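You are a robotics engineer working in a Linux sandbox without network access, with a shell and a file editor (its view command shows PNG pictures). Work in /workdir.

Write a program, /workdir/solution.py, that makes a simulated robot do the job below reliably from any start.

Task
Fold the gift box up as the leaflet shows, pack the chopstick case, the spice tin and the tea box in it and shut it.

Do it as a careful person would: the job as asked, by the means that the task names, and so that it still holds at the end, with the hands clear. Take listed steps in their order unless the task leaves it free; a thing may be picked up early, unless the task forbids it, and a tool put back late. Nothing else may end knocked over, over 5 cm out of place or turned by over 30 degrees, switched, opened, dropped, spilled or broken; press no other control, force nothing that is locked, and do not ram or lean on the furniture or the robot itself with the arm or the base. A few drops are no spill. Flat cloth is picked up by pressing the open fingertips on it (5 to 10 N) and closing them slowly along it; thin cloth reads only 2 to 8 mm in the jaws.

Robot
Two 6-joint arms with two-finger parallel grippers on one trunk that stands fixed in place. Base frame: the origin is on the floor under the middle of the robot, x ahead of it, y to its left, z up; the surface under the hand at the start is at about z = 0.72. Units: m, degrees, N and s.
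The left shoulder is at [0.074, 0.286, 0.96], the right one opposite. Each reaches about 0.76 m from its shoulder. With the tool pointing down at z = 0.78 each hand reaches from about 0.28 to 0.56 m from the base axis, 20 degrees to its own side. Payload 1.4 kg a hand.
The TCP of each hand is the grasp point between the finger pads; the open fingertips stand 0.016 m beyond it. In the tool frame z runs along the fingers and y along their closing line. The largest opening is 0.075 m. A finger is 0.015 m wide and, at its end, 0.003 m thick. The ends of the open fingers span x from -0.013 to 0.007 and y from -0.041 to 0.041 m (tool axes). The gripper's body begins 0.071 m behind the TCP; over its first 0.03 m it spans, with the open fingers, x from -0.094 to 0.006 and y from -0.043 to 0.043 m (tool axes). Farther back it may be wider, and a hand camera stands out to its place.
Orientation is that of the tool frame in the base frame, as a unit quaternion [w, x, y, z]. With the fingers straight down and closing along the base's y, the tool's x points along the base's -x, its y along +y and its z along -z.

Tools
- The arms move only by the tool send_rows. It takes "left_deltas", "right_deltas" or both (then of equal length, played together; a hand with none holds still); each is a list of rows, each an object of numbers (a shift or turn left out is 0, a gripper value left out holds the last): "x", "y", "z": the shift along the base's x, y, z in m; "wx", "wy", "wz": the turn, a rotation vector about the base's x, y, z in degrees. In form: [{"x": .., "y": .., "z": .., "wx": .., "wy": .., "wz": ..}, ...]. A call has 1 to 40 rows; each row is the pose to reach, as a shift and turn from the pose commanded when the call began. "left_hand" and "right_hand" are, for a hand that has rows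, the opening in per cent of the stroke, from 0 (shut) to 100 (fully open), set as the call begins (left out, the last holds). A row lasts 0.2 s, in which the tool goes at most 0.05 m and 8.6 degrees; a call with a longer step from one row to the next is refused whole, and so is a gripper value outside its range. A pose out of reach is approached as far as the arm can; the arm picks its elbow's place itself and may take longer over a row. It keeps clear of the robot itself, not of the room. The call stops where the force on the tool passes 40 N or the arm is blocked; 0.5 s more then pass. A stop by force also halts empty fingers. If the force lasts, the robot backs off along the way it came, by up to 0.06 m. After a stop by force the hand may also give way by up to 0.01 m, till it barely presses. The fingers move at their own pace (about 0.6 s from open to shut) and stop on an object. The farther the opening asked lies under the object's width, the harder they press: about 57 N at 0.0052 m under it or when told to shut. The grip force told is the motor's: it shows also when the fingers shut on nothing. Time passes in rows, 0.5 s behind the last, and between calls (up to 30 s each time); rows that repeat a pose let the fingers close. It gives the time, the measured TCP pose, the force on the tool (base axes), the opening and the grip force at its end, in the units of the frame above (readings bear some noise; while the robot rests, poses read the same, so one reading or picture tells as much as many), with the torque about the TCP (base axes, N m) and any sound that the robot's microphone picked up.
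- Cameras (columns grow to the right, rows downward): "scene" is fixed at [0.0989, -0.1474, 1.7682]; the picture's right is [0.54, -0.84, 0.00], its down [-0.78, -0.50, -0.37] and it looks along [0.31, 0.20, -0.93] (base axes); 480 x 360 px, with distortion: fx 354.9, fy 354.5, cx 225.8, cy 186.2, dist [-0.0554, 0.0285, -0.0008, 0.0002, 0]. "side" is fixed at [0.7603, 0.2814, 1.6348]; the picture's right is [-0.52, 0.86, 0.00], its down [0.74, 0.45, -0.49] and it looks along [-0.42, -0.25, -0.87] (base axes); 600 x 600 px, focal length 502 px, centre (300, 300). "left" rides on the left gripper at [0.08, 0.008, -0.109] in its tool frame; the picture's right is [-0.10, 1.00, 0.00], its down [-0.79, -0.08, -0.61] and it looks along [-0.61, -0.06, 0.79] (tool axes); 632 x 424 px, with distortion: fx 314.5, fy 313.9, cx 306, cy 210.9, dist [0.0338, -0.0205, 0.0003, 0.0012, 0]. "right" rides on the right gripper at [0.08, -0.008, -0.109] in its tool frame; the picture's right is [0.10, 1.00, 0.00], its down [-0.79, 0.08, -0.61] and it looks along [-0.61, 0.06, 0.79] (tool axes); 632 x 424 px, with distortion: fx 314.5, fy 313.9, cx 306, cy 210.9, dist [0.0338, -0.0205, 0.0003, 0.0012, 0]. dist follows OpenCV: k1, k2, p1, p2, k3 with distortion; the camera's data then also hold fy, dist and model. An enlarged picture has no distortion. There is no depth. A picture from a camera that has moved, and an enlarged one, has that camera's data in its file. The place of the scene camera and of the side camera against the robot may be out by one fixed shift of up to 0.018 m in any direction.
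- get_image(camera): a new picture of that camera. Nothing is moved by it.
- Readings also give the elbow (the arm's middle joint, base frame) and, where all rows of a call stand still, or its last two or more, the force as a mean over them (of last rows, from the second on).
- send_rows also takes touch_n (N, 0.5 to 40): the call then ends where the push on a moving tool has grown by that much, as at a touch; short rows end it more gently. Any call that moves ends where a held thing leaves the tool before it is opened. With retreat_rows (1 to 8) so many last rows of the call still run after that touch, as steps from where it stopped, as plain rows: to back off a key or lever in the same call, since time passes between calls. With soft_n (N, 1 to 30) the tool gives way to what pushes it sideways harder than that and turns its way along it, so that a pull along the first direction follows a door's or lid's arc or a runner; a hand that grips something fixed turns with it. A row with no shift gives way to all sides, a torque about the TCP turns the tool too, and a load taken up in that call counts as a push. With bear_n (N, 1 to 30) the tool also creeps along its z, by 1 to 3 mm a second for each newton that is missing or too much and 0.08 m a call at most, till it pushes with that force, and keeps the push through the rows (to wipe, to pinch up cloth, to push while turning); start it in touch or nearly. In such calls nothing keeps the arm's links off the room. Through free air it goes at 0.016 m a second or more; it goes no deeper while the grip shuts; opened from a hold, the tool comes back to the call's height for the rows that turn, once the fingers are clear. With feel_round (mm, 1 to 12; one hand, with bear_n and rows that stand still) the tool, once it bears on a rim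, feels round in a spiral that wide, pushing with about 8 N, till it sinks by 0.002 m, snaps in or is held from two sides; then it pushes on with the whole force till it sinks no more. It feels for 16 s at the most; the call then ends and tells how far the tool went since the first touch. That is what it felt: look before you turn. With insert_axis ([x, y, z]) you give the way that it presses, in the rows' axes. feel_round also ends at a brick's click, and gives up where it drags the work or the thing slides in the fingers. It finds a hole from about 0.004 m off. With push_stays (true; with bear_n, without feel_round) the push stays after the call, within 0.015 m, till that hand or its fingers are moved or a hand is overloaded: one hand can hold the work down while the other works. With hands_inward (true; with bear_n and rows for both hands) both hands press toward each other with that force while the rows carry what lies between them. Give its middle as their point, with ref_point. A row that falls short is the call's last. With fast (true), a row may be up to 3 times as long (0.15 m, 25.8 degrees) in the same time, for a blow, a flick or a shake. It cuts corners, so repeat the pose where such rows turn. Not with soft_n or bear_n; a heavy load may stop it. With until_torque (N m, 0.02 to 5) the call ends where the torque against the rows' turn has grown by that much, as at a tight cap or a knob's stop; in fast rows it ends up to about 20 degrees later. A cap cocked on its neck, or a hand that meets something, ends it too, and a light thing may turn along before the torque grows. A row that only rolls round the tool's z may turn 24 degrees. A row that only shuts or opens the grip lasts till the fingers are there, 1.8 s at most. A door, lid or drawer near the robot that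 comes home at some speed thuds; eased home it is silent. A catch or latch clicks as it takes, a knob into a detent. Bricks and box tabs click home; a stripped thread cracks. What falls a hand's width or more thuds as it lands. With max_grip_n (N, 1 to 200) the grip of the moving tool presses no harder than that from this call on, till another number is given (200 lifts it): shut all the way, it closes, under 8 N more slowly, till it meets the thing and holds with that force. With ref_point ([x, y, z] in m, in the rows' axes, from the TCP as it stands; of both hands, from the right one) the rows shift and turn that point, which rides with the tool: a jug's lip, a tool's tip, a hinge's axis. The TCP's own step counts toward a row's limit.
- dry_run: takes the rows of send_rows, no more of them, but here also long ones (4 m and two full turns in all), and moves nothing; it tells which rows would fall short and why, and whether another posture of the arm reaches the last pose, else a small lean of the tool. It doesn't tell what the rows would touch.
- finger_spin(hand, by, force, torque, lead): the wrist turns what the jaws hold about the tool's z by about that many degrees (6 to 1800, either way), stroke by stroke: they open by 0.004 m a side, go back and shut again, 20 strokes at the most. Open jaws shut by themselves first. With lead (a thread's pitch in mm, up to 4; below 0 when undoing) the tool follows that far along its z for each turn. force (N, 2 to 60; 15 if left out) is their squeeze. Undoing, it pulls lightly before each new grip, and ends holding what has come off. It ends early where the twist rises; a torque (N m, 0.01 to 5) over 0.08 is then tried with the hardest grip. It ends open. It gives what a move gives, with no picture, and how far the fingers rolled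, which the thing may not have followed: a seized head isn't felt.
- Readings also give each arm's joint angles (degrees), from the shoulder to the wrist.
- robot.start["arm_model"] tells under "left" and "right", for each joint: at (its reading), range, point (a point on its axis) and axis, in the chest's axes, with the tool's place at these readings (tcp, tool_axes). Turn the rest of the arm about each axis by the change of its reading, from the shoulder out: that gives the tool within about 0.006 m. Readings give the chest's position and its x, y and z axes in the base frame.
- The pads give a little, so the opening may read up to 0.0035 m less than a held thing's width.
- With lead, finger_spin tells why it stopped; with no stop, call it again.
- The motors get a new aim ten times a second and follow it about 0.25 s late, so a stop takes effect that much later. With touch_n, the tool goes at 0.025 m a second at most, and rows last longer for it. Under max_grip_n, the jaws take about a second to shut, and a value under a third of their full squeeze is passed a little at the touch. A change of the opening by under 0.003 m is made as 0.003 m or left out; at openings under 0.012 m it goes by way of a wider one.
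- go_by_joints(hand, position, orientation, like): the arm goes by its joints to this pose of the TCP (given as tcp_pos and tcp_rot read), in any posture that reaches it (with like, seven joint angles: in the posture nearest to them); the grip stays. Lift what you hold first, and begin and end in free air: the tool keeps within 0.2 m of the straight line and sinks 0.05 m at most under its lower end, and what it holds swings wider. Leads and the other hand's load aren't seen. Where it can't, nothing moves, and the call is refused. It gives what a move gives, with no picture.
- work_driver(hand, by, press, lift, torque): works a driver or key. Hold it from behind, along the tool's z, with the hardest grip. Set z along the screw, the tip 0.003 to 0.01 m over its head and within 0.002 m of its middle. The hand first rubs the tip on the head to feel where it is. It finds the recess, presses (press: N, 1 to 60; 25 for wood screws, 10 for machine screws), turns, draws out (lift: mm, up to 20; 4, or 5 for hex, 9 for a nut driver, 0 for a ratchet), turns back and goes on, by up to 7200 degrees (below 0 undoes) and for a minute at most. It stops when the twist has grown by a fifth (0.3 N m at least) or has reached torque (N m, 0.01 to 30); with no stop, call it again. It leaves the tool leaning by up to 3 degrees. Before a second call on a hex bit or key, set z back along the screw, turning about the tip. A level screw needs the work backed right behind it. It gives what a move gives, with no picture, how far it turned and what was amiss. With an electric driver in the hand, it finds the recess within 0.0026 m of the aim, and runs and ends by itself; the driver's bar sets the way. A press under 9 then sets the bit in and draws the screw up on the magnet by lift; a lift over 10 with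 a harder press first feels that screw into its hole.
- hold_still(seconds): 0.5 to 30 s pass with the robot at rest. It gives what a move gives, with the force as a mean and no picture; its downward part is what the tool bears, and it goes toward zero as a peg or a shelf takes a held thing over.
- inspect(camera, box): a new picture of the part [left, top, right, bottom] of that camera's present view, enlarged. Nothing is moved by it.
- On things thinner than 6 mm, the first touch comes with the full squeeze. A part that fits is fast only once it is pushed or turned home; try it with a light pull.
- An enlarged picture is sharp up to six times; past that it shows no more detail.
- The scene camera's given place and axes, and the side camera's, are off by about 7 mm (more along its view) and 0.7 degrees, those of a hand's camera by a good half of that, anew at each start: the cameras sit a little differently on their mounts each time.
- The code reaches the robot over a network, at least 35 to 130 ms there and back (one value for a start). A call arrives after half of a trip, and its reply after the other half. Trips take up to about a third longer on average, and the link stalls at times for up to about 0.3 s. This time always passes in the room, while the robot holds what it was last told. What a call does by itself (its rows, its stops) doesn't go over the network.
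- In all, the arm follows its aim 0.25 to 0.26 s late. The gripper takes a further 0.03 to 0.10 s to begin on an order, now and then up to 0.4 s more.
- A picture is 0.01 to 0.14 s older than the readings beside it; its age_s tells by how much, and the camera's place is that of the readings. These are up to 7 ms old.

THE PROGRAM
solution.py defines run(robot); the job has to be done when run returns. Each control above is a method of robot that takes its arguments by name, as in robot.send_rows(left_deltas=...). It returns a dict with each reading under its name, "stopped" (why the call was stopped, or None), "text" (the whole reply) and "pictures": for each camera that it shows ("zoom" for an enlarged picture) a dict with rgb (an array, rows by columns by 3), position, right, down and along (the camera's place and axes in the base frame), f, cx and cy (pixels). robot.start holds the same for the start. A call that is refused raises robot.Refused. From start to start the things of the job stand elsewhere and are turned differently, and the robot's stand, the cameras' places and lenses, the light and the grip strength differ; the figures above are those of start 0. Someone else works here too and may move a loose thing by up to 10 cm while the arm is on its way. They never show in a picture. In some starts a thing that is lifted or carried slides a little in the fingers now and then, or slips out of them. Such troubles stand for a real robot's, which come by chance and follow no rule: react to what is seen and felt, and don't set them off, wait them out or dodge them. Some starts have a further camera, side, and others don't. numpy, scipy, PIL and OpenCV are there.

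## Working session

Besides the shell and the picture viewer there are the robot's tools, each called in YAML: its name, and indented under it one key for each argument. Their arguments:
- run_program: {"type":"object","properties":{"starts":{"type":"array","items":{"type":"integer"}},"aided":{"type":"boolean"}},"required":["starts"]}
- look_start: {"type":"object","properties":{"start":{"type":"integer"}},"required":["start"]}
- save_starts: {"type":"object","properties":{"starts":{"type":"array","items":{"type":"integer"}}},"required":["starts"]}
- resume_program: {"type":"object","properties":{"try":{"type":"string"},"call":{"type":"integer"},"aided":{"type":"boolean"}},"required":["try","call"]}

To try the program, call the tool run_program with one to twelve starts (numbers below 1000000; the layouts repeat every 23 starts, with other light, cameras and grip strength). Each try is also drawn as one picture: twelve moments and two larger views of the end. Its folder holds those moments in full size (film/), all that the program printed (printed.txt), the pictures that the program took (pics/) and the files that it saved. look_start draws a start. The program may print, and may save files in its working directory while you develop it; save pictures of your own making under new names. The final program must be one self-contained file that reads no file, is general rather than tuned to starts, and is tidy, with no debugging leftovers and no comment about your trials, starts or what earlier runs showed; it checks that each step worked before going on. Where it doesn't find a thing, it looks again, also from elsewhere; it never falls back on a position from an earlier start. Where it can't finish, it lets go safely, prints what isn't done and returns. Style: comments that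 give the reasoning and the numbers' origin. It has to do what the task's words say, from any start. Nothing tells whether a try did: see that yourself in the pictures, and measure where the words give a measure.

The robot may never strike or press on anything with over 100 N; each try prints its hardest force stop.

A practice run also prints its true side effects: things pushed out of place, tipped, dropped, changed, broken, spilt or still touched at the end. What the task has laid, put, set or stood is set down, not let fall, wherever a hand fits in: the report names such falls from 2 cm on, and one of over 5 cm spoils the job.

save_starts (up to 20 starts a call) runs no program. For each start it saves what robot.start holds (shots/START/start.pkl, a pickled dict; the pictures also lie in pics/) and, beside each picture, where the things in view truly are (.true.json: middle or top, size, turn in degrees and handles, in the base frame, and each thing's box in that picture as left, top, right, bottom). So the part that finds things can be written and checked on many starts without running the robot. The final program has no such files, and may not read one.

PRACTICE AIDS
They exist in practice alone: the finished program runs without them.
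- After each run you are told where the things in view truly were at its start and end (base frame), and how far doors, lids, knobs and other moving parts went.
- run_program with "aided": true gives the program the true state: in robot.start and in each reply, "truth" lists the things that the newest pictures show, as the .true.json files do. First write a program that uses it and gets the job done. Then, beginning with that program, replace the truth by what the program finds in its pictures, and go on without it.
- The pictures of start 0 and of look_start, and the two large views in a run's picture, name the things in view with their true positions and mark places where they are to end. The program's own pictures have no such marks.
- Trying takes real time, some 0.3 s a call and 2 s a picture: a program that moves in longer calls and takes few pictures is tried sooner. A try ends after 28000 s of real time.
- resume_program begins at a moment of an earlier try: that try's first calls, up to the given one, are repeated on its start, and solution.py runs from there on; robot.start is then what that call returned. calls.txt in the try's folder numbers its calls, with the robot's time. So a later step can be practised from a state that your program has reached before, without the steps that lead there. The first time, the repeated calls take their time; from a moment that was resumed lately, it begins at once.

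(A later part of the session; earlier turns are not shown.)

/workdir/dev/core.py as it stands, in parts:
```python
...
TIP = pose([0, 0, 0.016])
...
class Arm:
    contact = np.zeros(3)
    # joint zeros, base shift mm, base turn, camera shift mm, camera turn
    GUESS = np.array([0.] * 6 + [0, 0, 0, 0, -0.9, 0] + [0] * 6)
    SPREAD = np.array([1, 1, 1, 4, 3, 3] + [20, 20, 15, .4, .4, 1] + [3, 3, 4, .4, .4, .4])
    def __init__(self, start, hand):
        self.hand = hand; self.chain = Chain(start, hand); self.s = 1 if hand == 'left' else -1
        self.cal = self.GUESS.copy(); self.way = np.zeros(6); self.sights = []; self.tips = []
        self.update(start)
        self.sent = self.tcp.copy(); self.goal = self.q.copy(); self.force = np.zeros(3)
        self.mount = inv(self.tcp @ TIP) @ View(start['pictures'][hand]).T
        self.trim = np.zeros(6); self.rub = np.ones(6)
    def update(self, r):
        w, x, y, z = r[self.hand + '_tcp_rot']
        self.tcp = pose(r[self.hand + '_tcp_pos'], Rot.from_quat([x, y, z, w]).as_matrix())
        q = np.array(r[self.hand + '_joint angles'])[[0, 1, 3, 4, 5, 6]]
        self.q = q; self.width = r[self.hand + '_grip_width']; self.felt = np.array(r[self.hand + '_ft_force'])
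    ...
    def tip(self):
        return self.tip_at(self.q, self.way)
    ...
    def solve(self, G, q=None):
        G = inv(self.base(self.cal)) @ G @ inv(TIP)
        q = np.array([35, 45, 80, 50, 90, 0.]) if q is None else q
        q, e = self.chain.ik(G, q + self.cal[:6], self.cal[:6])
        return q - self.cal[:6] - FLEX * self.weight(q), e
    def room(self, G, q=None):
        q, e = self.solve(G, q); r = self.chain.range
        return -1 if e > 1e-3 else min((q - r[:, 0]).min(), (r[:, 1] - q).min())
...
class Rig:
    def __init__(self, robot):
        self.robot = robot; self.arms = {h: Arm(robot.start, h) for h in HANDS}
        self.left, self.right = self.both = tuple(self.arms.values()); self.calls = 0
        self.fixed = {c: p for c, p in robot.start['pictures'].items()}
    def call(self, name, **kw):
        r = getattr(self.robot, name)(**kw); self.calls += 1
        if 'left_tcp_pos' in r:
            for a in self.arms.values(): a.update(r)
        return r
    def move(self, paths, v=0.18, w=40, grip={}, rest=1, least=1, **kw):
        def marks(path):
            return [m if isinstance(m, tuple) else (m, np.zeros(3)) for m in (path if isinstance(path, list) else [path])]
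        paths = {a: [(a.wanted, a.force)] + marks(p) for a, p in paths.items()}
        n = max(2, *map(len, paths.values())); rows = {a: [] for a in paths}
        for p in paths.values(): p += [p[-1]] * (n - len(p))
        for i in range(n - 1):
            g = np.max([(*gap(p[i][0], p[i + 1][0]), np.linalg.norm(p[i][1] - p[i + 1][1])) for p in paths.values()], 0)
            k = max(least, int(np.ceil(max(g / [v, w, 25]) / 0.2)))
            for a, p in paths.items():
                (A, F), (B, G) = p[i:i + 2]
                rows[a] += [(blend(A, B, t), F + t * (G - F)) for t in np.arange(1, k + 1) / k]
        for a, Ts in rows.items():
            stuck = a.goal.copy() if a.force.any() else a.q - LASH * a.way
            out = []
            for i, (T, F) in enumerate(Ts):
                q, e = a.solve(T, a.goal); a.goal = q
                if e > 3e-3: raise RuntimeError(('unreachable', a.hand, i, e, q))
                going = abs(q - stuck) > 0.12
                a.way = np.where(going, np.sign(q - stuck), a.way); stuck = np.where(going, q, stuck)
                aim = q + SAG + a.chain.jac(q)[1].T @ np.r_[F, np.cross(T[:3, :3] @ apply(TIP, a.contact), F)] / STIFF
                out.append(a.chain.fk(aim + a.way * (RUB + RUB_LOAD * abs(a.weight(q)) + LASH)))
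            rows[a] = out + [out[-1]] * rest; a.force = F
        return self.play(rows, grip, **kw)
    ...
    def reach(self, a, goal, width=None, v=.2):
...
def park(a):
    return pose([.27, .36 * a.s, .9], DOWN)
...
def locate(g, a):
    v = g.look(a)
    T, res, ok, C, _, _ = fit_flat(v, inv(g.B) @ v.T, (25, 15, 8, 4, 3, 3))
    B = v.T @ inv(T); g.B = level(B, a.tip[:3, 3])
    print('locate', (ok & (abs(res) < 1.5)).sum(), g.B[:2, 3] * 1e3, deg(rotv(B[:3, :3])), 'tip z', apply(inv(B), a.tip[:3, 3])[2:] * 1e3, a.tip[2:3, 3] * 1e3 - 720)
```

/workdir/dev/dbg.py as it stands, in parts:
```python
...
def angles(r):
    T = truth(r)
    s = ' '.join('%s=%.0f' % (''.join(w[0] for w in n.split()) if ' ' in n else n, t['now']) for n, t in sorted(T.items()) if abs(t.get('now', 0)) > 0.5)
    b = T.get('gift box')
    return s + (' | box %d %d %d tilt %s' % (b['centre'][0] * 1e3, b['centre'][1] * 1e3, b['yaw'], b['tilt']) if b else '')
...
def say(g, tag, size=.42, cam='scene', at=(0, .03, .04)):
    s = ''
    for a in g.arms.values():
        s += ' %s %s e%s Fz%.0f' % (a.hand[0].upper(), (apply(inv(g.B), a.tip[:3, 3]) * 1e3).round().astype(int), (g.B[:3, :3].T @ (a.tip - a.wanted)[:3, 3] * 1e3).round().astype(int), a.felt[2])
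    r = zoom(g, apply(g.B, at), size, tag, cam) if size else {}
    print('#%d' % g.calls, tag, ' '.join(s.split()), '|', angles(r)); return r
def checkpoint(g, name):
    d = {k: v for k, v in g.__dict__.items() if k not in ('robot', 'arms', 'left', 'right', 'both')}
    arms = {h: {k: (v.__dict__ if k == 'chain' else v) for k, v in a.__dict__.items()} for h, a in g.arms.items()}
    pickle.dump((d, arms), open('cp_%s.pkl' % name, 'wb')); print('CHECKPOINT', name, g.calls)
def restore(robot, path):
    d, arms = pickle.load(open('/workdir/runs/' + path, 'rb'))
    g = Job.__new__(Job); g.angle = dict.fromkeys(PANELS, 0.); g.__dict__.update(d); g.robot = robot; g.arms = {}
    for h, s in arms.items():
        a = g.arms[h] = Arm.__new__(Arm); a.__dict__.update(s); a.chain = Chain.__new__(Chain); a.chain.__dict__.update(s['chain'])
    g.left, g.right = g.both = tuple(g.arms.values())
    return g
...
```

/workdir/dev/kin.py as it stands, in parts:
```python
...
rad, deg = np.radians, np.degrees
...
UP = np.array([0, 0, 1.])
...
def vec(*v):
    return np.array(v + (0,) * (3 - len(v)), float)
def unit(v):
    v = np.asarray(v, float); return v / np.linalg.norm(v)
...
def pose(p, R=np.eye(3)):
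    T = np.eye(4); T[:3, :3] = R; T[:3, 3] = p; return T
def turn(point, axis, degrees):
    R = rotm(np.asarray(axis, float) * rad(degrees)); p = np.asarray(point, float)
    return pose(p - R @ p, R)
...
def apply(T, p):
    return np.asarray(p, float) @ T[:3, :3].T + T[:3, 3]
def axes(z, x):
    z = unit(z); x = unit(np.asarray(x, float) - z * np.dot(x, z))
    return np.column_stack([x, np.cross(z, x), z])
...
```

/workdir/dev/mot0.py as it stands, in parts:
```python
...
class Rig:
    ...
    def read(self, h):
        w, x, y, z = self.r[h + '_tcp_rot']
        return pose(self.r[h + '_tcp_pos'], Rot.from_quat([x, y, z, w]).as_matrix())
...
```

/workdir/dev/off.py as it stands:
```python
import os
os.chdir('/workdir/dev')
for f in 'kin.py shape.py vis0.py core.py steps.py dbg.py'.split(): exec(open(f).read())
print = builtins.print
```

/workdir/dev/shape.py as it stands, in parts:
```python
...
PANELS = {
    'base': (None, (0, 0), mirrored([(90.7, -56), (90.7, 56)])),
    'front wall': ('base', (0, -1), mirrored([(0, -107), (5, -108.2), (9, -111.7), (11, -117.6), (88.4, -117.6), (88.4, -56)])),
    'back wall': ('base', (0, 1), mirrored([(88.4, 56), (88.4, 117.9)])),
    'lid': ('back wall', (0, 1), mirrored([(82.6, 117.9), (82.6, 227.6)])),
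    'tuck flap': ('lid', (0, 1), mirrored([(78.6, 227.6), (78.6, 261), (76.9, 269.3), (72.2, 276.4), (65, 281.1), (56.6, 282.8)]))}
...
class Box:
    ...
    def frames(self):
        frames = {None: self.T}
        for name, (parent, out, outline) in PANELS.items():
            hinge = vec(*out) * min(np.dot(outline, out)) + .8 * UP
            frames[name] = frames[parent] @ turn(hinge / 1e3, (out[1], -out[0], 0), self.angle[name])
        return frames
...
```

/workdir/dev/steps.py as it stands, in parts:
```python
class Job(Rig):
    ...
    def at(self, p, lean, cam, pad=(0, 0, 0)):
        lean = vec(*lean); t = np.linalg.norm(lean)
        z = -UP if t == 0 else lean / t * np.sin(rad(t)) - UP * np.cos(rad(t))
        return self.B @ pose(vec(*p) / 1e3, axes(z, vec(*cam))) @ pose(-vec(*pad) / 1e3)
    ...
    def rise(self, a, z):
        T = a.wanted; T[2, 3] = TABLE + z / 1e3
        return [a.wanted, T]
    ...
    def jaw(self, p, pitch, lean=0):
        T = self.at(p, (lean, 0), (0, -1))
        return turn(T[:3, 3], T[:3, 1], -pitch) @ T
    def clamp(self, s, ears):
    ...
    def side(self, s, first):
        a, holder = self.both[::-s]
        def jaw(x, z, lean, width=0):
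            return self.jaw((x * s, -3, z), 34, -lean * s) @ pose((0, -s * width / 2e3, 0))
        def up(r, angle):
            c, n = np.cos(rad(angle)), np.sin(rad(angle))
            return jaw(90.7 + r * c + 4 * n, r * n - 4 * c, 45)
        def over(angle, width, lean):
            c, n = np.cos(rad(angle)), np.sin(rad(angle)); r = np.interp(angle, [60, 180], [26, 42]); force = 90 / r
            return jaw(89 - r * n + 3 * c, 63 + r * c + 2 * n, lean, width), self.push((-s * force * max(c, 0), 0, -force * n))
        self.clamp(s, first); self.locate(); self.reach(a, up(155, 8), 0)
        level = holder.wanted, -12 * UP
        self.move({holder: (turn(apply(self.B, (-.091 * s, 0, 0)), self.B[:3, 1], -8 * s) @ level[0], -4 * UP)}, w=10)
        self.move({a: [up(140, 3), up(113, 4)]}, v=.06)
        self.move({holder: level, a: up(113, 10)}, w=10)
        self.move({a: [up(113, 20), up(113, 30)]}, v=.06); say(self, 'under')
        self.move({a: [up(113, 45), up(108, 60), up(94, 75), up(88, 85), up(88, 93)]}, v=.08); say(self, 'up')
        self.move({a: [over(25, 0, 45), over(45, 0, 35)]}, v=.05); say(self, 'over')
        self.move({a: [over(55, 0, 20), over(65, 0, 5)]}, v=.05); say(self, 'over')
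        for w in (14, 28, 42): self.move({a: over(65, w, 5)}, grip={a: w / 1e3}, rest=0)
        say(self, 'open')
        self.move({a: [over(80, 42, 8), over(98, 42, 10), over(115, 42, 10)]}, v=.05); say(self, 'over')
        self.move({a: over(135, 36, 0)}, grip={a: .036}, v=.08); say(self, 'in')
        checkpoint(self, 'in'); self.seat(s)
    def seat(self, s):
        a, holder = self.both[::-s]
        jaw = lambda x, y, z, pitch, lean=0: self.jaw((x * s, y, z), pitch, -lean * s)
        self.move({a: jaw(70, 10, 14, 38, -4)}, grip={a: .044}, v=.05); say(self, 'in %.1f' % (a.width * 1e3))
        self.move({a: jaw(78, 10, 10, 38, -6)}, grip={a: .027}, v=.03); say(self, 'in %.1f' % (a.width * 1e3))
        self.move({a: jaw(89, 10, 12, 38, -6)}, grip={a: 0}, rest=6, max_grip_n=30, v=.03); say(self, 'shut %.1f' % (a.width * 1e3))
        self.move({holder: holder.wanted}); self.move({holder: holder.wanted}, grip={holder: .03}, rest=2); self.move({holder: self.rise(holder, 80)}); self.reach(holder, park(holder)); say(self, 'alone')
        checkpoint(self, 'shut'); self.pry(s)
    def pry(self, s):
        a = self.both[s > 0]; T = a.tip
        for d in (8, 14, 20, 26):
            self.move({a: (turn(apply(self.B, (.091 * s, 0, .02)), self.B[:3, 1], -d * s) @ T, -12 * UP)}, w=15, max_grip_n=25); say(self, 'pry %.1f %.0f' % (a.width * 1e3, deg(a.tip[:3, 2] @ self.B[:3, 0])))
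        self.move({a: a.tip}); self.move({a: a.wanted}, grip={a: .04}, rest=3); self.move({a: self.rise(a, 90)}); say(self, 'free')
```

```bash
cd /workdir/dev
python3 - <<'E'
s=open('core.py').read()
s=s.replace("return [m if isinstance(m, tuple) else (m, np.zeros(3)) for m in (path if isinstance(path, list) else [path])]",
 "return [(m[0], np.concatenate([*m[1:], np.zeros(3)])[:6]) if isinstance(m, tuple) else (m, np.zeros(6)) for m in (path if isinstance(path, list) else [path])]")
s=s.replace("np.r_[F, np.cross(T[:3, :3] @ apply(TIP, a.contact), F)]","np.r_[F[:3], F[3:] + np.cross(T[:3, :3] @ TIP[:3, 3], F[:3])]")
s=s.replace("    contact = np.zeros(3)\n","").replace("force = np.zeros(3)","force = np.zeros(6)")
s=s.replace("        if 'left_tcp_pos' in r:\n","        self.heard += re.findall(r'\\w+', ' '.join(re.findall(r'heard:(.*)', r['text'])))\n        if 'left_tcp_pos' in r:\n")
s=s.replace("self.calls = 0\n","self.calls = 0; self.heard = []\n")
open('core.py','w').write(s)
s=open('dbg.py').read()
s=s.replace("a.chain.__dict__.update(s['chain'])","a.chain.__dict__.update(s['chain']); a.force = np.r_[a.force, 0, 0, 0][:6]").replace("g.angle = dict.fromkeys(PANELS, 0.);","g.angle = dict.fromkeys(PANELS, 0.); g.heard = [];")
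open('dbg.py','w').write(s)
s=open('steps.py').read()
a=s.index("        checkpoint(self, 'shut'); self.pry(s)")
s=s[:a]+'''        self.pry(s)
    def pry(self, s):
        a = self.both[s > 0]; T = self.jaw((88.4 * s, 12, 8), 38); self.heard.clear(); axis = -s * self.B[:3, 1]
        for d in (9, 12, 15, 18):
            self.move({a: (turn(apply(self.B, (.085 * s, 0, .035)), axis, d) @ T, -15 * UP, 1.4 * axis)}, w=15, max_grip_n=25); say(self, 'pry %.1f %.0f' % (a.width * 1e3, deg(a.tip[:3, 2] @ self.B[:3, 0])))
            if self.heard.count('click') > 1: break
        self.move({a: [(T, -15 * UP), T]}, w=15); say(self, 'back')
    def let_go(self, a):
        self.move({a: a.wanted}); self.move({a: a.wanted}, grip={a: .03}, rest=2); self.move({a: self.rise(a, 80)})
'''
s=s.replace("self.move({holder: holder.wanted}); self.move({holder: holder.wanted}, grip={holder: .03}, rest=2); self.move({holder: self.rise(holder, 80)}); ","self.let_go(holder); ")
s=s.replace("        self.clamp(s, first); self.locate();","        if first: self.clamp(s, first)\n        else: self.move({holder: holder.wanted}, grip={holder: 0}, max_grip_n=45)\n        self.locate();")
s=s.replace("checkpoint(self, 'in'); ","")
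open('steps.py','w').write(s)
E
cat > e7.py <<'E'
Job.locate = true_locate
@guarded
def run(robot):
    g = restore(robot, '049_start4/cp_ears.pkl')
    g.side(1, True); checkpoint(g, 'side')
    g.side(-1, False); g.let_go(g.left); g.reach(g.left, park(g.left)); g.locate(); checkpoint(g, 'sides')
E
./b
```

```text
(no output)
```

resume_program:
  try: "049_start4"
  call: 167
  aided: true

```text
start 4: the program ran to its end; ended at 377 s after 56 calls; force stops 1, the hardest at 40 N; side effects: gift box right side is still touched; gift box right inner is still touched; picture: runs/059_start4/film.png
truly, at the start (base frame, m): gift box middle [0.332, 0.069, 0.721], turned -90.0 degrees; chopstick case middle [0.431, 0.337, 0.728], turned 170.0 degrees; gift box inside top [0.336, 0.069, 0.722], turned -90.0 degrees; spice tin middle [0.288, -0.252, 0.729], turned 9.0 degrees; tea box middle [0.471, -0.228, 0.729], turned 17.0 degrees; gift box right inner wall middle [0.332, -0.119, 0.721], turned to 0.0 degrees (shut 90.0, open 0.0); gift box right wall top middle [0.332, -0.087, 0.721], turned to 0.0 degrees (shut 90.0, open 0.0); gift box right outer wall middle [0.332, -0.053, 0.721], turned to -0.0 degrees (shut 90.0, open 0.0); gift box left outer wall middle [0.333, 0.191, 0.721], turned to -0.0 degrees (shut 90.0, open 0.0); gift box left back ear middle [0.418, 0.182, 0.721], turned to 0.0 degrees (shut 90.0, open 0.0); gift box back wall middle [0.419, 0.068, 0.721], turned to -0.0 degrees (shut 90.0, open 0.0); gift box right front ear middle [0.247, -0.044, 0.721], turned to -0.0 degrees (shut 90.0, open 0.0); gift box left wall top middle [0.333, 0.224, 0.721], turned to 0.0 degrees (shut 90.0, open 0.0); gift box right back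 ear middle [0.417, -0.045, 0.721], turned to 0.0 degrees (shut 90.0, open 0.0); gift box left front ear middle [0.247, 0.182, 0.721], turned to -0.0 degrees (shut 90.0, open 0.0); gift box front wall middle [0.246, 0.069, 0.721], turned to 0.0 degrees (shut 90.0, open 0.0)
truly, at the end (base frame, m): gift box middle [0.406, -0.007, 0.734], turned -89.0 degrees; chopstick case middle [0.431, 0.337, 0.728], turned 170.0 degrees; gift box inside top [0.41, -0.007, 0.735], turned -89.0 degrees; spice tin middle [0.288, -0.252, 0.729], turned 9.0 degrees; tea box middle [0.412, -0.27, 0.729], turned 69.0 degrees; gift box right outer wall middle [0.408, -0.101, 0.752], turned to 89.6 degrees (shut 90.0, open 0.0); gift box right inner wall middle [0.408, -0.097, 0.753], turned to 92.7 degrees (shut 90.0, open 0.0); gift box right front ear middle [0.376, -0.099, 0.751], turned to 89.5 degrees (shut 90.0, open 0.0); gift box right back ear middle [0.439, -0.098, 0.751], turned to 89.5 degrees (shut 90.0, open 0.0); gift box right wall top middle [0.408, -0.103, 0.783], turned to 87.8 degrees (shut 90.0, open 0.0); gift box left inner wall middle [0.403, 0.179, 0.762], turned to 0.0 degrees (shut 90.0, open 0.0); gift box left wall top middle [0.404, 0.147, 0.757], turned to 0.1 degrees (shut 90.0, open 0.0); gift box front wall middle [0.35, -0.012, 0.765], turned to 89.1 degrees (shut 90.0, open 0.0); gift box back wall middle [0.463, -0.01, 0.765], turned to 88.9 degrees (shut 90.0, open 0.0); gift box left outer wall middle [0.404, 0.114, 0.752], turned to 0.6 degrees (shut 90.0, open 0.0); gift box right lid wing middle [0.472, -0.127, 0.835], turned to 1.4 degrees (shut 90.0, open 0.0)
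truly, parts that move: gift box right inner wall turns from 90 (shut) to 0 (open) degrees: 0 at the start, 0 to 108 on the way, 92.7 at the end; gift box right wall top turns from 90 (shut) to 0 (open) degrees: 0 at the start, 0 to 95 on the way, 87.8 at the end; gift box right outer wall turns from 90 (shut) to 0 (open) degrees: -0 at the start, -0 to 90.4 on the way, 89.6 at the end; gift box left outer wall turns from 90 (shut) to 0 (open) degrees: -0 at the start, -0 to 7.4 on the way, 0.6 at the end; gift box left back ear turns from 90 (shut) to 0 (open) degrees: 0 at the start, 0 to 89.4 on the way, 88.6 at the end; gift box back wall turns from 90 (shut) to 0 (open) degrees: -0 at the start, -0 to 88.9 on the way, 88.9 at the end; gift box right front ear turns from 90 (shut) to 0 (open) degrees: -0 at the start, -0 to 90.1 on the way, 89.5 at the end; gift box left wall top turns from 90 (shut) to 0 (open) degrees: 0 at the start, 0 to 0.1 on the way, 0.1 at the end
```

```bash
cd /workdir; dev/l 100 | tail -n +13| sed -E 's/[lr][bf]e=[0-9]+ //g'
```

```text
#205 in 27.1 L [-93 11 6] e[-3 1 -1] Fz14 R [80 10 9] e[2 0 -1] Fz2 | fw=89 low=1 riw=70 row=90 rwt=95 | box 399 -5 -88
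#207 shut 6.6 L [-93 11 6] e[-4 2 -1] Fz14 R [86 11 14] e[-3 1 2] Fz-1 | fw=89 low=1 riw=107 row=90 rwt=73 | box 401 -5 -88 tilt 1
#212 alone L [-369 -118 181] e[-2 2 1] Fz-2 R [83 12 15] e[-6 2 3] Fz-0 | bw=89 fw=89 lid=-6 riw=108 rlw=1 row=90 rwt=72 | box 402 -3 -88 tilt 1
#214 pry 8.3 4 L [-369 -119 181] e[-1 1 1] Fz-4 R [84 10 7] e[-9 -2 -2] Fz21 | bw=89 fw=89 lid=-6 riw=103 rlw=1 row=90 rwt=77 | box 404 -1 -87
   ! 215 ['heard: click, click']
#216 pry 11.9 7 L [-369 -119 181] e[-1 1 1] Fz-3 R [86 11 6] e[-8 -1 -3] Fz19 | bw=89 fw=89 lid=-6 riw=93 rlw=1 row=90 rwt=88 | box 404 -1 -87
#218 back L [-369 -119 181] e[-1 1 1] Fz-2 R [83 16 10] e[-6 4 3] Fz-3 | bw=89 fw=89 lid=-6 riw=93 rlw=1 row=90 rwt=88 | box 406 -1 -88 tilt 2
CHECKPOINT side 218
#220 locate bw=89 fw=89 lid=-6 riw=93 rlw=1 row=90 rwt=88 | box 407 -4 -89 tilt 1
   ! 223 ['stopped in row 6 (left hand): the force on the tool passed its limit at 40 N (the readings are from after the stop); the commanded pose is now the measured one']
[('run', 657), ('run', 666), ('side', 572), ('move', 299), ('play', 322)] Failed('stopped in row 6 (left hand): the force on the tool passed its limit at 40 N (the readings are from after the stop); t
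```

```bash
cd /workdir/dev; sed -i 's/self.move({a: \[up(140, 3), up(113, 4)\]}, v=.06)/self.move({a: up(113, 8)}, v=.06)/; s/a: up(113, 10)}, w=10/a: up(113, 12)}, w=10/' steps.py; ./b
```

```text
(no output)
```

resume_program:
  try: "049_start4"
  call: 167
  aided: true

```text
start 4: the program ran to its end; ended at 421 s after 97 calls; force stops 0; side effects: none; picture: runs/060_start4/film.png
truly, at the start (base frame, m): gift box middle [0.332, 0.069, 0.721], turned -90.0 degrees; chopstick case middle [0.431, 0.337, 0.728], turned 170.0 degrees; gift box inside top [0.336, 0.069, 0.722], turned -90.0 degrees; spice tin middle [0.288, -0.252, 0.729], turned 9.0 degrees; tea box middle [0.471, -0.228, 0.729], turned 17.0 degrees; gift box right inner wall middle [0.332, -0.119, 0.721], turned to 0.0 degrees (shut 90.0, open 0.0); gift box right wall top middle [0.332, -0.087, 0.721], turned to 0.0 degrees (shut 90.0, open 0.0); gift box right outer wall middle [0.332, -0.053, 0.721], turned to -0.0 degrees (shut 90.0, open 0.0); gift box left outer wall middle [0.333, 0.191, 0.721], turned to -0.0 degrees (shut 90.0, open 0.0); gift box left back ear middle [0.418, 0.182, 0.721], turned to 0.0 degrees (shut 90.0, open 0.0); gift box back wall middle [0.419, 0.068, 0.721], turned to -0.0 degrees (shut 90.0, open 0.0); gift box right front ear middle [0.247, -0.044, 0.721], turned to -0.0 degrees (shut 90.0, open 0.0); gift box left wall top middle [0.333, 0.224, 0.721], turned to 0.0 degrees (shut 90.0, open 0.0); gift box right back ear middle [0.417, -0.045, 0.721], turned to 0.0 degrees (shut 90.0, open 0.0); gift box left front ear middle [0.247, 0.182, 0.721], turned to -0.0 degrees (shut 90.0, open 0.0); gift box front wall middle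 [0.246, 0.069, 0.721], turned to 0.0 degrees (shut 90.0, open 0.0)
truly, at the end (base frame, m): gift box middle [0.407, -0.008, 0.721], turned -90.0 degrees; chopstick case middle [0.431, 0.337, 0.728], turned 170.0 degrees; gift box inside top [0.411, -0.008, 0.722], turned -90.0 degrees; spice tin middle [0.288, -0.252, 0.729], turned 9.0 degrees; tea box middle [0.407, -0.271, 0.729], turned 72.0 degrees; gift box right wall top middle [0.407, -0.097, 0.783], turned to 87.8 degrees (shut 90.0, open 0.0); gift box right lid wing middle [0.471, -0.114, 0.839], turned to 1.4 degrees (shut 90.0, open 0.0); gift box left lid wing middle [0.47, 0.098, 0.839], turned to 0.1 degrees (shut 90.0, open 0.0); gift box left wall top middle [0.406, 0.08, 0.783], turned to 88.4 degrees (shut 90.0, open 0.0); gift box right outer wall middle [0.407, -0.099, 0.752], turned to 89.6 degrees (shut 90.0, open 0.0); gift box left front ear middle [0.375, 0.08, 0.751], turned to 89.5 degrees (shut 90.0, open 0.0); gift box right inner wall middle [0.407, -0.094, 0.753], turned to 91.5 degrees (shut 90.0, open 0.0); gift box left outer wall middle [0.406, 0.083, 0.752], turned to 89.6 degrees (shut 90.0, open 0.0); gift box left inner wall middle [0.406, 0.078, 0.753], turned to 92.0 degrees (shut 90.0, open 0.0); gift box right back ear middle [0.439, -0.097, 0.751], turned to 89.5 degrees (shut 90.0, open 0.0); gift box left back ear middle [0.438, 0.08, 0.751], turned to 89.5 degrees (shut 90.0, open 0.0)
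truly, parts that move: gift box right inner wall turns from 90 (shut) to 0 (open) degrees: 0 at the start, 0 to 108 on the way, 91.5 at the end; gift box right wall top turns from 90 (shut) to 0 (open) degrees: 0 at the start, 0 to 90.5 on the way, 87.8 at the end; gift box right outer wall turns from 90 (shut) to 0 (open) degrees: -0 at the start, -0 to 90.5 on the way, 89.6 at the end; gift box left outer wall turns from 90 (shut) to 0 (open) degrees: -0 at the start, -0 to 90.4 on the way, 89.6 at the end; gift box left back ear turns from 90 (shut) to 0 (open) degrees: 0 at the start, 0 to 91.8 on the way, 89.5 at the end; gift box back wall turns from 90 (shut) to 0 (open) degrees: -0 at the start, -0 to 88.9 on the way, 88.9 at the end; gift box right front ear turns from 90 (shut) to 0 (open) degrees: -0 at the start, -0 to 93.1 on the way, 89.5 at the end; gift box left wall top turns from 90 (shut) to 0 (open) degrees: 0 at the start, 0 to 98.4 on the way, 88.4 at the end
```

```bash
cd /workdir; dev/l 100 | tail -n +14| sed -E 's/[lr][bf]e=[0-9]+ //g'; python3 dev/sheet.py 060 3 500 locate
```

```text
#207 shut 6.3 L [-92 4 4] e[-3 -3 -3] Fz15 R [86 11 14] e[-3 1 2] Fz-1 | fw=88 low=1 riw=107 row=90 rwt=73 | box 397 -4 -89 tilt 1
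#212 alone L [-367 -123 182] e[-1 1 2] Fz-3 R [84 12 15] e[-5 3 3] Fz-0 | bw=87 fw=88 lid=-6 riw=108 rlw=1 row=90 rwt=72 | box 398 -3 -89 tilt 1
#214 pry 9.6 5 L [-366 -124 183] e[-1 0 3] Fz-2 R [86 10 6] e[-7 -2 -3] Fz18 | bw=87 fw=88 lid=-6 riw=99 rlw=1 row=90 rwt=81 | box 399 -2 -88
   ! 215 ['heard: click, click']
#216 pry 12.2 7 L [-366 -124 183] e[-1 0 3] Fz-3 R [87 11 6] e[-7 -1 -3] Fz19 | bw=87 fw=88 lid=-6 riw=92 rlw=1 row=90 rwt=88 | box 399 -2 -88
#218 back L [-366 -123 183] e[-1 0 3] Fz-2 R [84 15 9] e[-4 3 1] Fz-3 | bw=87 fw=88 lid=-6 riw=92 rlw=1 row=90 rwt=88 | box 401 -1 -89 tilt 2
CHECKPOINT side 218
#220 locate bw=87 fw=88 lid=-6 riw=92 rlw=1 row=90 rwt=88 | box 400 -5 -89 tilt 1
#226 under L [-194 -1 52] e[-3 2 -1] Fz-4 R [88 7 7] e[-1 0 -1] Fz15 | bw=87 fw=88 liw=8 low=22 lwt=9 riw=92 rlw=1 row=90 rwt=88 | box 401 -7 -89
#228 up L [-92 -3 86] e[-2 0 -3] Fz2 R [88 7 7] e[0 0 -1] Fz14 | liw=4 low=90 lwt=4 riw=92 row=90 rwt=88 | box 401 -7 -89
#230 over L [-66 -4 85] e[6 -1 2] Fz-3 R [88 7 6] e[0 0 -1] Fz13 | liw=12 low=90 lwt=42 riw=92 row=90 rwt=88 | box 401 -7 -89
#232 over L [-56 -3 75] e[10 0 -1] Fz2 R [88 7 6] e[0 0 -1] Fz15 | fw=88 liw=11 low=88 lwt=69 riw=92 row=90 rwt=88 | box 401 -7 -89
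#236 open L [-78 -6 73] e[9 -3 -1] Fz0 R [88 8 7] e[0 1 -1] Fz14 | liw=9 low=84 lwt=73 riw=92 row=90 rwt=88 | box 401 -7 -89
#238 over L [-76 -4 46] e[2 -1 -1] Fz5 R [88 8 7] e[0 1 -1] Fz16 | fw=88 liw=60 low=84 lwt=63 riw=92 row=90 rwt=88 | box 401 -7 -89
#240 in L [-76 -4 37] e[4 -1 -3] Fz0 R [88 8 6] e[0 0 -1] Fz15 | fw=88 liw=53 low=88 lwt=84 riw=92 row=90 rwt=88 | box 401 -7 -89
#242 in 44.2 L [-71 7 11] e[-2 -3 -3] Fz2 R [88 8 6] e[0 0 -1] Fz14 | fw=88 liw=53 low=90 lwt=91 riw=92 row=90 rwt=88 | box 401 -7 -89
#244 in 27.4 L [-80 9 10] e[-2 -1 0] Fz5 R [89 8 7] e[0 1 -1] Fz14 | fw=88 liw=65 low=90 lwt=98 riw=92 row=90 rwt=88 | box 401 -8 -90
#246 shut 6.3 L [-86 12 14] e[2 2 2] Fz-1 R [89 8 6] e[1 1 -1] Fz15 | fw=88 liw=112 low=90 lwt=68 riw=92 row=90 rwt=89 | box 403 -9 -90 tilt 1
#251 alone L [-84 13 16] e[5 3 4] Fz0 R [353 -137 181] e[2 1 1] Fz-2 | bw=87 fw=88 liw=113 low=90 lwt=67 lid=-6 riw=92 | box 405 -11 -90 tilt 2
#253 pry 9.2 -6 L [-87 15 11] e[5 3 2] Fz22 R [352 -139 182] e[0 -1 2] Fz-4 | bw=87 fw=88 liw=104 low=90 lwt=76 lid=-6 riw=92 | box 407 -14 -91
#255 pry 12.2 -8 L [-88 15 11] e[5 3 1] Fz21 R [352 -139 182] e[0 -1 2] Fz-4 | bw=87 fw=88 liw=96 low=90 lwt=84 lid=-6 riw=92 | box 407 -14 -91
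   ! 256 ['heard: click, click']
#257 pry 15.2 -10 L [-89 15 10] e[6 3 0] Fz20 R [352 -139 182] e[0 -1 2] Fz-3 | bw=87 fw=88 liw=92 low=90 lwt=88 lid=-6 riw=92 | box 407 -14 -91
#259 back L [-83 15 9] e[5 3 1] Fz-4 R [352 -139 182] e[0 -1 2] Fz-4 | bw=88 fw=88 liw=92 low=90 lwt=88 lid=-6 riw=92 | box 408 -13 -90 tilt 2
#264 locate liw=92 low=90 lwt=88 riw=92 rlw=1 row=90 rwt=88 | box 407 -8 -90
CHECKPOINT sides 264
```

```bash
cd /workdir/dev
cat > /tmp/a.py <<'E'
exec(open('/workdir/dev/off.py').read()); g=restore(None,'060_start4/cp_sides.pkl'); print(g.angle['tuck flap'],g.angle['lid'])
for s in (1,):
  a=g.both[s>0]
  for bx in (.37,.405):
    g.B[0,3]=bx
    for name,cam in (('down',s),('up',-s)):
      for lean in (50,70,85):
        for p in ((120,95,120),(48,68,120)):
          T=g.at((p[0]*s,*p[1:]),(-lean*s,0),(cam,0)); q=a.solve(T)[0]
          print('wing',bx,name,lean,p,q.round(),'room %.0f'%a.room(T))
    for lean in (45,60,75):
      for tw in (0,45,90):
        T=turn(apply(g.B,(0,.074,.171)),g.B[:3,0],tw+14)@g.at((55*s,74,205),(-lean*s,0),(-s,0)); q=a.solve(T)[0]
        print('tuck',bx,lean,tw,q.round(),'room %.0f'%a.room(T))
E
python3 /tmp/a.py
```

```text
22.0 -6.0
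wing 0.37 down 50 (120, 95, 120) [  9.  33.  99.  36.  42. -80.] room 38
wing 0.37 down 50 (48, 68, 120) [ 20.  29. 106.  21.  45. -64.] room 43
wing 0.37 down 70 (120, 95, 120) [  3.  38. 102.  31.  21. -86.] room 19
wing 0.37 down 70 (48, 68, 120) [ 14.  32. 117.  -4.  25. -58.] room 23
wing 0.37 down 85 (120, 95, 120) [  -0.   47.   98.   40.    6. -100.] room 4
wing 0.37 down 85 (48, 68, 120) [ 11.  41. 126. -53.  12. -29.] room 10
wing 0.37 up 50 (120, 95, 120) [  1.  42. 100.  35.  41.  88.] room 30
wing 0.37 up 50 (48, 68, 120) [ 12.  36. 111.  16.  42. 105.] room 13
wing 0.37 up 70 (120, 95, 120) [-2. 52. 98. 33. 21. 81.] room 19
wing 0.37 up 70 (48, 68, 120) [ 10.  46. 116.  -7.  23. 111.] room 7
wing 0.37 up 85 (120, 95, 120) [-1. 64. 90. 44.  6. 67.] room 4
wing 0.37 up 85 (48, 68, 120) [  8.  55. 113. -22.   9. 118.] room -1
tuck 0.37 45 0 [ 13.  18. 116.  19.  50. 103.] room 15
tuck 0.37 45 45 [ 17.  15. 151. -54.  61.  96.] room 22
tuck 0.37 45 90 [ 16.  32. 151. -89.  58.  71.] room -1
tuck 0.37 60 0 [ 10.  24. 119.   7.  34. 103.] room 15
tuck 0.37 60 45 [ 12.  26. 144. -58.  41.  95.] room 23
tuck 0.37 60 90 [ 11.  39. 143. -89.  38.  69.] room -1
tuck 0.37 75 0 [  8.  32. 121. -14.  19. 111.] room 7
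tuck 0.37 75 45 [  9.  37. 134. -63.  24.  97.] room 21
tuck 0.37 75 90 [  9.  45. 134. -89.  23.  70.] room -1
wing 0.405 down 50 (120, 95, 120) [  9.  40.  87.  42.  41. -81.] room 37
wing 0.405 down 50 (48, 68, 120) [ 19.  35.  95.  27.  44. -66.] room 42
wing 0.405 down 70 (120, 95, 120) [  3.  44.  90.  37.  21. -87.] room 19
wing 0.405 down 70 (48, 68, 120) [ 13.  37. 106.   4.  24. -61.] room 22
wing 0.405 down 85 (120, 95, 120) [  -0.   53.   86.   46.    6. -100.] room 4
wing 0.405 down 85 (48, 68, 120) [ 10.  45. 116. -45.  12. -32.] room 10
wing 0.405 up 50 (120, 95, 120) [ 1. 48. 88. 40. 41. 88.] room 30
wing 0.405 up 50 (48, 68, 120) [ 11.  42. 100.  23.  42. 103.] room 15
wing 0.405 up 70 (120, 95, 120) [-1. 58. 86. 39. 21. 81.] room 19
wing 0.405 up 70 (48, 68, 120) [  9.  50. 105.   1.  22. 109.] room 9
wing 0.405 up 85 (120, 95, 120) [-1. 69. 77. 50.  6. 68.] room 4
wing 0.405 up 85 (48, 68, 120) [  8.  59. 103. -16.   9. 118.] room -1
tuck 0.405 45 0 [ 12.  24. 106.  23.  50. 102.] room 16
tuck 0.405 45 45 [ 15.  20. 143. -50.  59.  95.] room 23
tuck 0.405 45 90 [ 15.  37. 143. -89.  56.  73.] room -1
tuck 0.405 60 0 [  9.  30. 109.  12.  34. 102.] room 16
tuck 0.405 60 45 [ 10.  30. 135. -53.  40.  94.] room 24
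tuck 0.405 60 90 [ 10.  44. 135. -89.  38.  72.] room -1
tuck 0.405 75 0 [  8.  38. 111.  -7.  19. 109.] room 9
tuck 0.405 75 45 [  8.  40. 125. -57.  23.  97.] room 21
tuck 0.405 75 90 [  8.  50. 125. -89.  23.  74.] room -1
```

```bash
cd /workdir/dev
cat >> steps.py <<'E'

    def frame(self, panel, **angles):
        return Box(self.B, {**self.angle, **{k.replace('_', ' '): v for k, v in angles.items()}}).frames()[panel]
    def hold_tuck(self, a):
        s = -a.s; G = pose(vec(52 * s, 262, .8) / 1e3, axes((-.87 * s, -.5, 0), (0, 1, 0))); T = self.frame('tuck flap') @ G
        self.reach(a, T @ pose(-.05 * UP), .05); self.move({a: T}, v=.08)
        self.move({a: T}, grip={a: 0}, rest=5, max_grip_n=20); self.move({a: (T, -8 * UP)}); say(self, 'tuck held', at=(0, .05, .12))
        return G
    def back_off(self, a, width):
        self.move({a: a.wanted}); self.move({a: a.wanted}, grip={a: width}, rest=2); self.move({a: a.wanted @ pose(-.05 * UP)}, v=.1)
    def wing(self, s, fold=165):
        a = self.both[s > 0]; L = self.frame('lid')
        def spot(angle, width, d=35, force=0):
            c, n = np.cos(rad(angle)), np.sin(rad(angle))
            T = L @ pose(vec(s * (82.6 + d * c + 2 * n), 178, d * n - 2 * c - width / 2) / 1e3, axes((-.94 * s, -.34, 0), (0, -1, 0)))
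            return T, force * L[:3, :3] @ (-s * n, 0, max(c, 0))
        at = (0, .05, .12)
        self.reach(a, spot(-20, 42, 70)[0], .042)
        self.move({a: [spot(-25, 42, 42), spot(0, 42, 38)] + [spot(d, 42, force=2) for d in (25, 50)]}, v=.06); say(self, 'wing', at=at)
        self.move({a: [spot(d, 42, force=2) for d in (75, 95, 115)]}, v=.06); say(self, 'wing', at=at)
        for d in (132, 148, fold):
            w = 35 * np.sin(rad(d)) + 2; self.move({a: spot(d, w, force=2)}, grip={a: w / 1e3}, v=.08, rest=10 * (d == fold)); say(self, 'pinch', at=at)
        self.move({a: spot(140, 28)}, grip={a: .028}, v=.1, rest=0)
        self.move({a: [spot(115, 45), spot(90, 45), spot(50, 45, 50)]}, grip={a: .045}, v=.08); say(self, 'free', at=at)
    def shut(self):
        L, R = self.both; at = (0, .05, .12)
        self.hold_tuck(L); self.wing(1); self.back_off(L, .04); self.locate()
        G = self.hold_tuck(R); self.wing(-1); checkpoint(self, 'wings')
        self.tuck(G)
    def tuck(self, G):
        L, R = self.both; at = (0, .0, .1); lid = self.angle['lid']
        self.move({R: [(self.frame('tuck flap', tuck_flap=t) @ G, -4 * UP) for t in np.linspace(self.angle['tuck flap'], 92, 6)]}, w=25); say(self, 'twist', at=at)
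        def guide(lid, tuck, off=0, force=0, r=36):
            F = self.frame('tuck flap', lid=lid, tuck_flap=tuck); way = unit((1, np.interp(lid, [0, 45], [.3, 1]), 0))
            T = self.at((0, 0), 50 * way, -way); T[:3, 3] = apply(F, vec(-15, 227.6 + r, -3 - off) / 1e3)
            return T, force * F[:3, :3] @ (0, .45, 1)
        self.reach(L, guide(lid, 92, 25)[0], 0); self.move({L: [guide(lid, 92), guide(lid, 92, force=2.5)]}, v=.05); say(self, 'guide', at=at)
        self.back_off(R, .015); say(self, 'handed', at=at)
        self.move({L: [guide(d, 108, force=3.5) for d in (0, 10, 20)]}, v=.05); say(self, 'lid', at=at)
        self.move({L: [guide(d, 108, force=3.5) for d in (30, 40)]}, v=.05); say(self, 'lid', at=at)
        self.move({L: [guide(d, 108, force=3.5) for d in (50,)]}, v=.05); say(self, 'lid', at=at); self.locate()
        def press(lid, off=0, force=0):
            F = self.frame('lid', lid=lid)
            T = self.at((0, 0), (-45, 0), (1, 0)); T[:3, 3] = apply(F, vec(45, 117.9 + 45, -3 - off) / 1e3)
            return T, force * F[:3, 2]
        lid = self.angle['lid']
        self.reach(R, press(lid, 25)[0], 0); self.move({R: [press(lid), press(lid, force=4)]}, v=.05); say(self, 'press', at=at)
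        for d in (60, 68, 74):
            self.move({R: press(d, force=5), L: guide(d, 108, force=3)}, v=.04); say(self, 'both', at=at)
        self.move({L: guide(74, 108, 35)}, v=.06); say(self, 'off', at=at)
        self.move({R: [press(d, force=10) for d in (80, 87, 94)]}, v=.03, rest=10); say(self, 'shut', at=at)
        self.move({R: press(94, force=16)}, rest=20); say(self, 'shut', at=at)
        self.move({R: [press(94), press(94, 40)]}, v=.05, rest=10); say(self, 'free', at=at)
E
cat > e7.py <<'E'
Job.locate = true_locate
@guarded
def run(robot):
    g = restore(robot, '060_start4/cp_sides.pkl')
    g.shut()
E
python3 - <<'E'
s=open('dbg.py').read()
s=s.replace("if abs(t.get('now', 0)) > 0.5)","if abs(t.get('now', 0)) > 0.5 and not (abs(t['now'] - 90) < 3.5 and n.split()[-1] in ('ear', 'top') + ('wall',) * (len(n.split()) > 2)))")
open('dbg.py','w').write(s)
E
./b
```

```text
(no output)
```

resume_program:
  try: "060_start4"
  call: 264
  aided: true

```text
start 4: the program ran to its end; ended at 514 s after 62 calls; force stops 0; side effects: gift box lid is still touched; picture: runs/061_start4/film.png
truly, at the start (base frame, m): gift box middle [0.332, 0.069, 0.721], turned -90.0 degrees; chopstick case middle [0.431, 0.337, 0.728], turned 170.0 degrees; gift box inside top [0.336, 0.069, 0.722], turned -90.0 degrees; spice tin middle [0.288, -0.252, 0.729], turned 9.0 degrees; tea box middle [0.471, -0.228, 0.729], turned 17.0 degrees; gift box right inner wall middle [0.332, -0.119, 0.721], turned to 0.0 degrees (shut 90.0, open 0.0); gift box right wall top middle [0.332, -0.087, 0.721], turned to 0.0 degrees (shut 90.0, open 0.0); gift box right outer wall middle [0.332, -0.053, 0.721], turned to -0.0 degrees (shut 90.0, open 0.0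); gift box left outer wall middle [0.333, 0.191, 0.721], turned to -0.0 degrees (shut 90.0, open 0.0); gift box left back ear middle [0.418, 0.182, 0.721], turned to 0.0 degrees (shut 90.0, open 0.0); gift box back wall middle [0.419, 0.068, 0.721], turned to -0.0 degrees (shut 90.0, open 0.0); gift box right front ear middle [0.247, -0.044, 0.721], turned to -0.0 degrees (shut 90.0, open 0.0); gift box left wall top middle [0.333, 0.224, 0.721], turned to 0.0 degrees (shut 90.0, open 0.0); gift box right back ear middle [0.417, -0.045, 0.721], turned to 0.0 degrees (shut 90.0, open 0.0); gift box left front ear middle [0.247, 0.182, 0.721], turned to -0.0 degrees (shut 90.0, open 0.0); gift box front wall middle [0.246, 0.069, 0.721], turned to 0.0 degrees (shut 90.0, open 0.0)
truly, at the end (base frame, m): gift box middle [0.31, -0.056, 0.721], turned -49.0 degrees; chopstick case middle [0.431, 0.337, 0.728], turned 170.0 degrees; spice tin middle [0.288, -0.252, 0.729], turned 9.0 degrees; tea box middle [0.407, -0.271, 0.729], turned 72.0 degrees; gift box lid middle [0.319, -0.048, 0.818], turned to 49.1 degrees (shut 90.0, open 0.0); gift box right lid wing middle [0.362, -0.121, 0.801], turned to 88.1 degrees (shut 90.0, open 0.0); gift box right wall top middle [0.368, -0.123, 0.783], turned to 87.8 degrees (shut 90.0, open 0.0); gift box left lid wing middle [0.254, 0.003, 0.801], turned to 91.6 degrees (shut 90.0, open 0.0); gift box right back ear middle [0.391, -0.103, 0.75], turned to 89.5 degrees (shut 90.0, open 0.0); gift box left wall top middle [0.252, 0.011, 0.783], turned to 88.3 degrees (shut 90.0, open 0.0); gift box back wall middle [0.352, -0.02, 0.752], turned to 91.2 degrees (shut 90.0, open 0.0); gift box right inner wall middle [0.366,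 -0.121, 0.753], turned to 91.5 degrees (shut 90.0, open 0.0); gift box right outer wall middle [0.37, -0.125, 0.752], turned to 89.6 degrees (shut 90.0, open 0.0); gift box left back ear middle [0.275, 0.031, 0.75], turned to 89.5 degrees (shut 90.0, open 0.0); gift box left inner wall middle [0.253, 0.009, 0.753], turned to 91.9 degrees (shut 90.0, open 0.0); gift box left outer wall middle [0.25, 0.013, 0.752], turned to 89.6 degrees (shut 90.0, open 0.0)
truly, parts that move: gift box right inner wall turns from 90 (shut) to 0 (open) degrees: 0 at the start, 0 to 108 on the way, 91.5 at the end; gift box right wall top turns from 90 (shut) to 0 (open) degrees: 0 at the start, 0 to 90.5 on the way, 87.8 at the end; gift box right outer wall turns from 90 (shut) to 0 (open) degrees: -0 at the start, -0 to 90.5 on the way, 89.6 at the end; gift box left outer wall turns from 90 (shut) to 0 (open) degrees: -0 at the start, -0 to 90.4 on the way, 89.6 at the end; gift box left back ear turns from 90 (shut) to 0 (open) degrees: 0 at the start, 0 to 91.8 on the way, 89.5 at the end; gift box back wall turns from 90 (shut) to 0 (open) degrees: -0 at the start, -0 to 91.2 on the way, 91.2 at the end; gift box right front ear turns from 90 (shut) to 0 (open) degrees: -0 at the start, -0 to 93.1 on the way, 89.5 at the end; gift box left wall top turns from 90 (shut) to 0 (open) degrees: 0 at the start, 0 to 98.4 on the way, 88.3 at the end
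```

```bash
cd /workdir; dev/l; python3 dev/sheet.py 061 6 300
```

```text
061_start4
#269 tuck held L [-56 67 194] e[-4 3 -11] Fz2 R [351 -139 182] e[0 -1 2] Fz-2 | bw=89 lid=-7 rlw=1 tf=23 | box 407 -8 -90
#272 wing L [-56 67 194] e[-4 3 -11] Fz3 R [105 59 122] e[-1 -3 -1] Fz-1 | bw=90 lid=-8 rlw=54 tf=23 | box 406 -7 -90
#274 wing L [-56 67 194] e[-4 3 -11] Fz4 R [67 51 123] e[-2 -3 -1] Fz-2 | bw=90 lid=-8 rlw=114 tf=24 | box 406 -8 -90
#276 pinch L [-56 67 194] e[-4 3 -11] Fz3 R [62 52 123] e[1 0 -1] Fz-2 | bw=90 lid=-8 rlw=128 tf=24 | box 406 -8 -90
#278 pinch L [-57 67 193] e[-5 3 -11] Fz4 R [58 57 122] e[4 1 -2] Fz2 | bw=90 lid=-9 rlw=148 tf=25 | box 404 -7 -90
#280 pinch L [-57 68 193] e[-5 4 -11] Fz4 R [53 61 120] e[4 0 -3] Fz1 | bw=90 lid=-10 rlw=164 tf=26 | box 404 -7 -90
#283 free L [-57 68 193] e[-5 4 -12] Fz4 R [117 52 124] e[1 0 0] Fz2 | bw=90 lid=-10 rlw=90 tf=26 | box 404 -7 -90
#287 locate bw=90 lid=-7 rlw=90 tf=23 | box 412 -8 -90
#292 tuck held L [-97 53 230] e[-1 1 0] Fz-3 R [53 63 194] e[1 1 -10] Fz6 | bw=90 lid=-7 rlw=90 tf=23 | box 412 -8 -90
#295 wing L [-104 55 122] e[2 -5 -1] Fz-1 R [53 63 194] e[1 2 -11] Fz7 | bw=90 llw=62 lid=-8 rlw=90 tf=23 | box 411 -8 -89
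#297 wing L [-66 48 124] e[4 -4 0] Fz2 R [53 64 193] e[1 3 -11] Fz6 | bw=90 llw=119 lid=-8 rlw=90 tf=24 | box 412 -8 -90
#299 pinch L [-60 52 122] e[0 1 -2] Fz-2 R [53 64 194] e[1 2 -11] Fz7 | bw=90 llw=137 lid=-8 rlw=90 tf=24 | box 411 -8 -89
#301 pinch L [-56 56 122] e[-2 2 -2] Fz1 R [53 64 194] e[1 2 -11] Fz6 | bw=90 llw=151 lid=-8 rlw=90 tf=24 | box 410 -8 -89
#303 pinch L [-51 60 120] e[-1 2 -3] Fz2 R [53 64 193] e[1 3 -11] Fz6 | bw=90 llw=166 lid=-9 rlw=90 tf=25 | box 409 -8 -89
#306 free L [-117 51 123] e[-1 2 -1] Fz1 R [53 64 193] e[1 3 -11] Fz6 | bw=90 llw=92 lid=-9 rlw=90 tf=25 | box 410 -7 -90
CHECKPOINT wings 306
#308 twist L [-117 51 123] e[-1 2 -1] Fz0 R [53 34 172] e[1 -4 -3] Fz6 | llw=92 lid=-4 rlw=90 tf=88 | box 408 -9 -89
#311 guide L [-14 36 178] e[1 -2 -1] Fz3 R [52 34 172] e[0 -4 -3] Fz5 | bw=90 llw=92 lid=-4 rlw=90 tf=89 | box 408 -9 -89
#315 handed L [-14 35 175] e[1 -3 -5] Fz4 R [96 15 182] e[0 1 4] Fz-4 | bw=91 llw=92 lid=5 rlw=87 tf=51 | box 399 -15 -86
#317 lid L [-27 -19 129] e[-12 -4 -16] Fz-1 R [95 14 182] e[0 1 4] Fz-4 | bw=91 llw=92 lid=2 rlw=87 tf=50 | box 324 -25 -62
#319 lid L [-14 -34 122] e[1 5 5] Fz8 R [95 14 182] e[0 1 4] Fz-4 | bw=91 llw=92 lid=20 rlw=87 tf=64 | box 331 -29 -60
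#321 lid L [-14 -38 104] e[1 9 4] Fz5 R [95 14 182] e[0 1 4] Fz-5 | bw=91 fw=90 llw=92 lid=38 rlw=88 tf=52 | box 350 -17 -58
#322 locate bw=91 fw=90 llw=92 lid=38 rlw=88 tf=52 | box 350 -17 -58
#325 press L [-11 34 99] e[1 8 -1] Fz2 R [46 19 95] e[1 -10 -5] Fz2 | bw=91 llw=92 lid=42 rlw=88 tf=50 | box 343 -21 -62
   ! 326 ["left hand out of reach, approached as far as the arm can: row 9 (row 9: the arm would meet the robot's body; short by 0.009 m and 4.0 degrees)"]
[('run', 710), ('run', 718), ('shut', 627), ('tuck', 647), ('move', 299), ('play', 323)] Failed('short')
```

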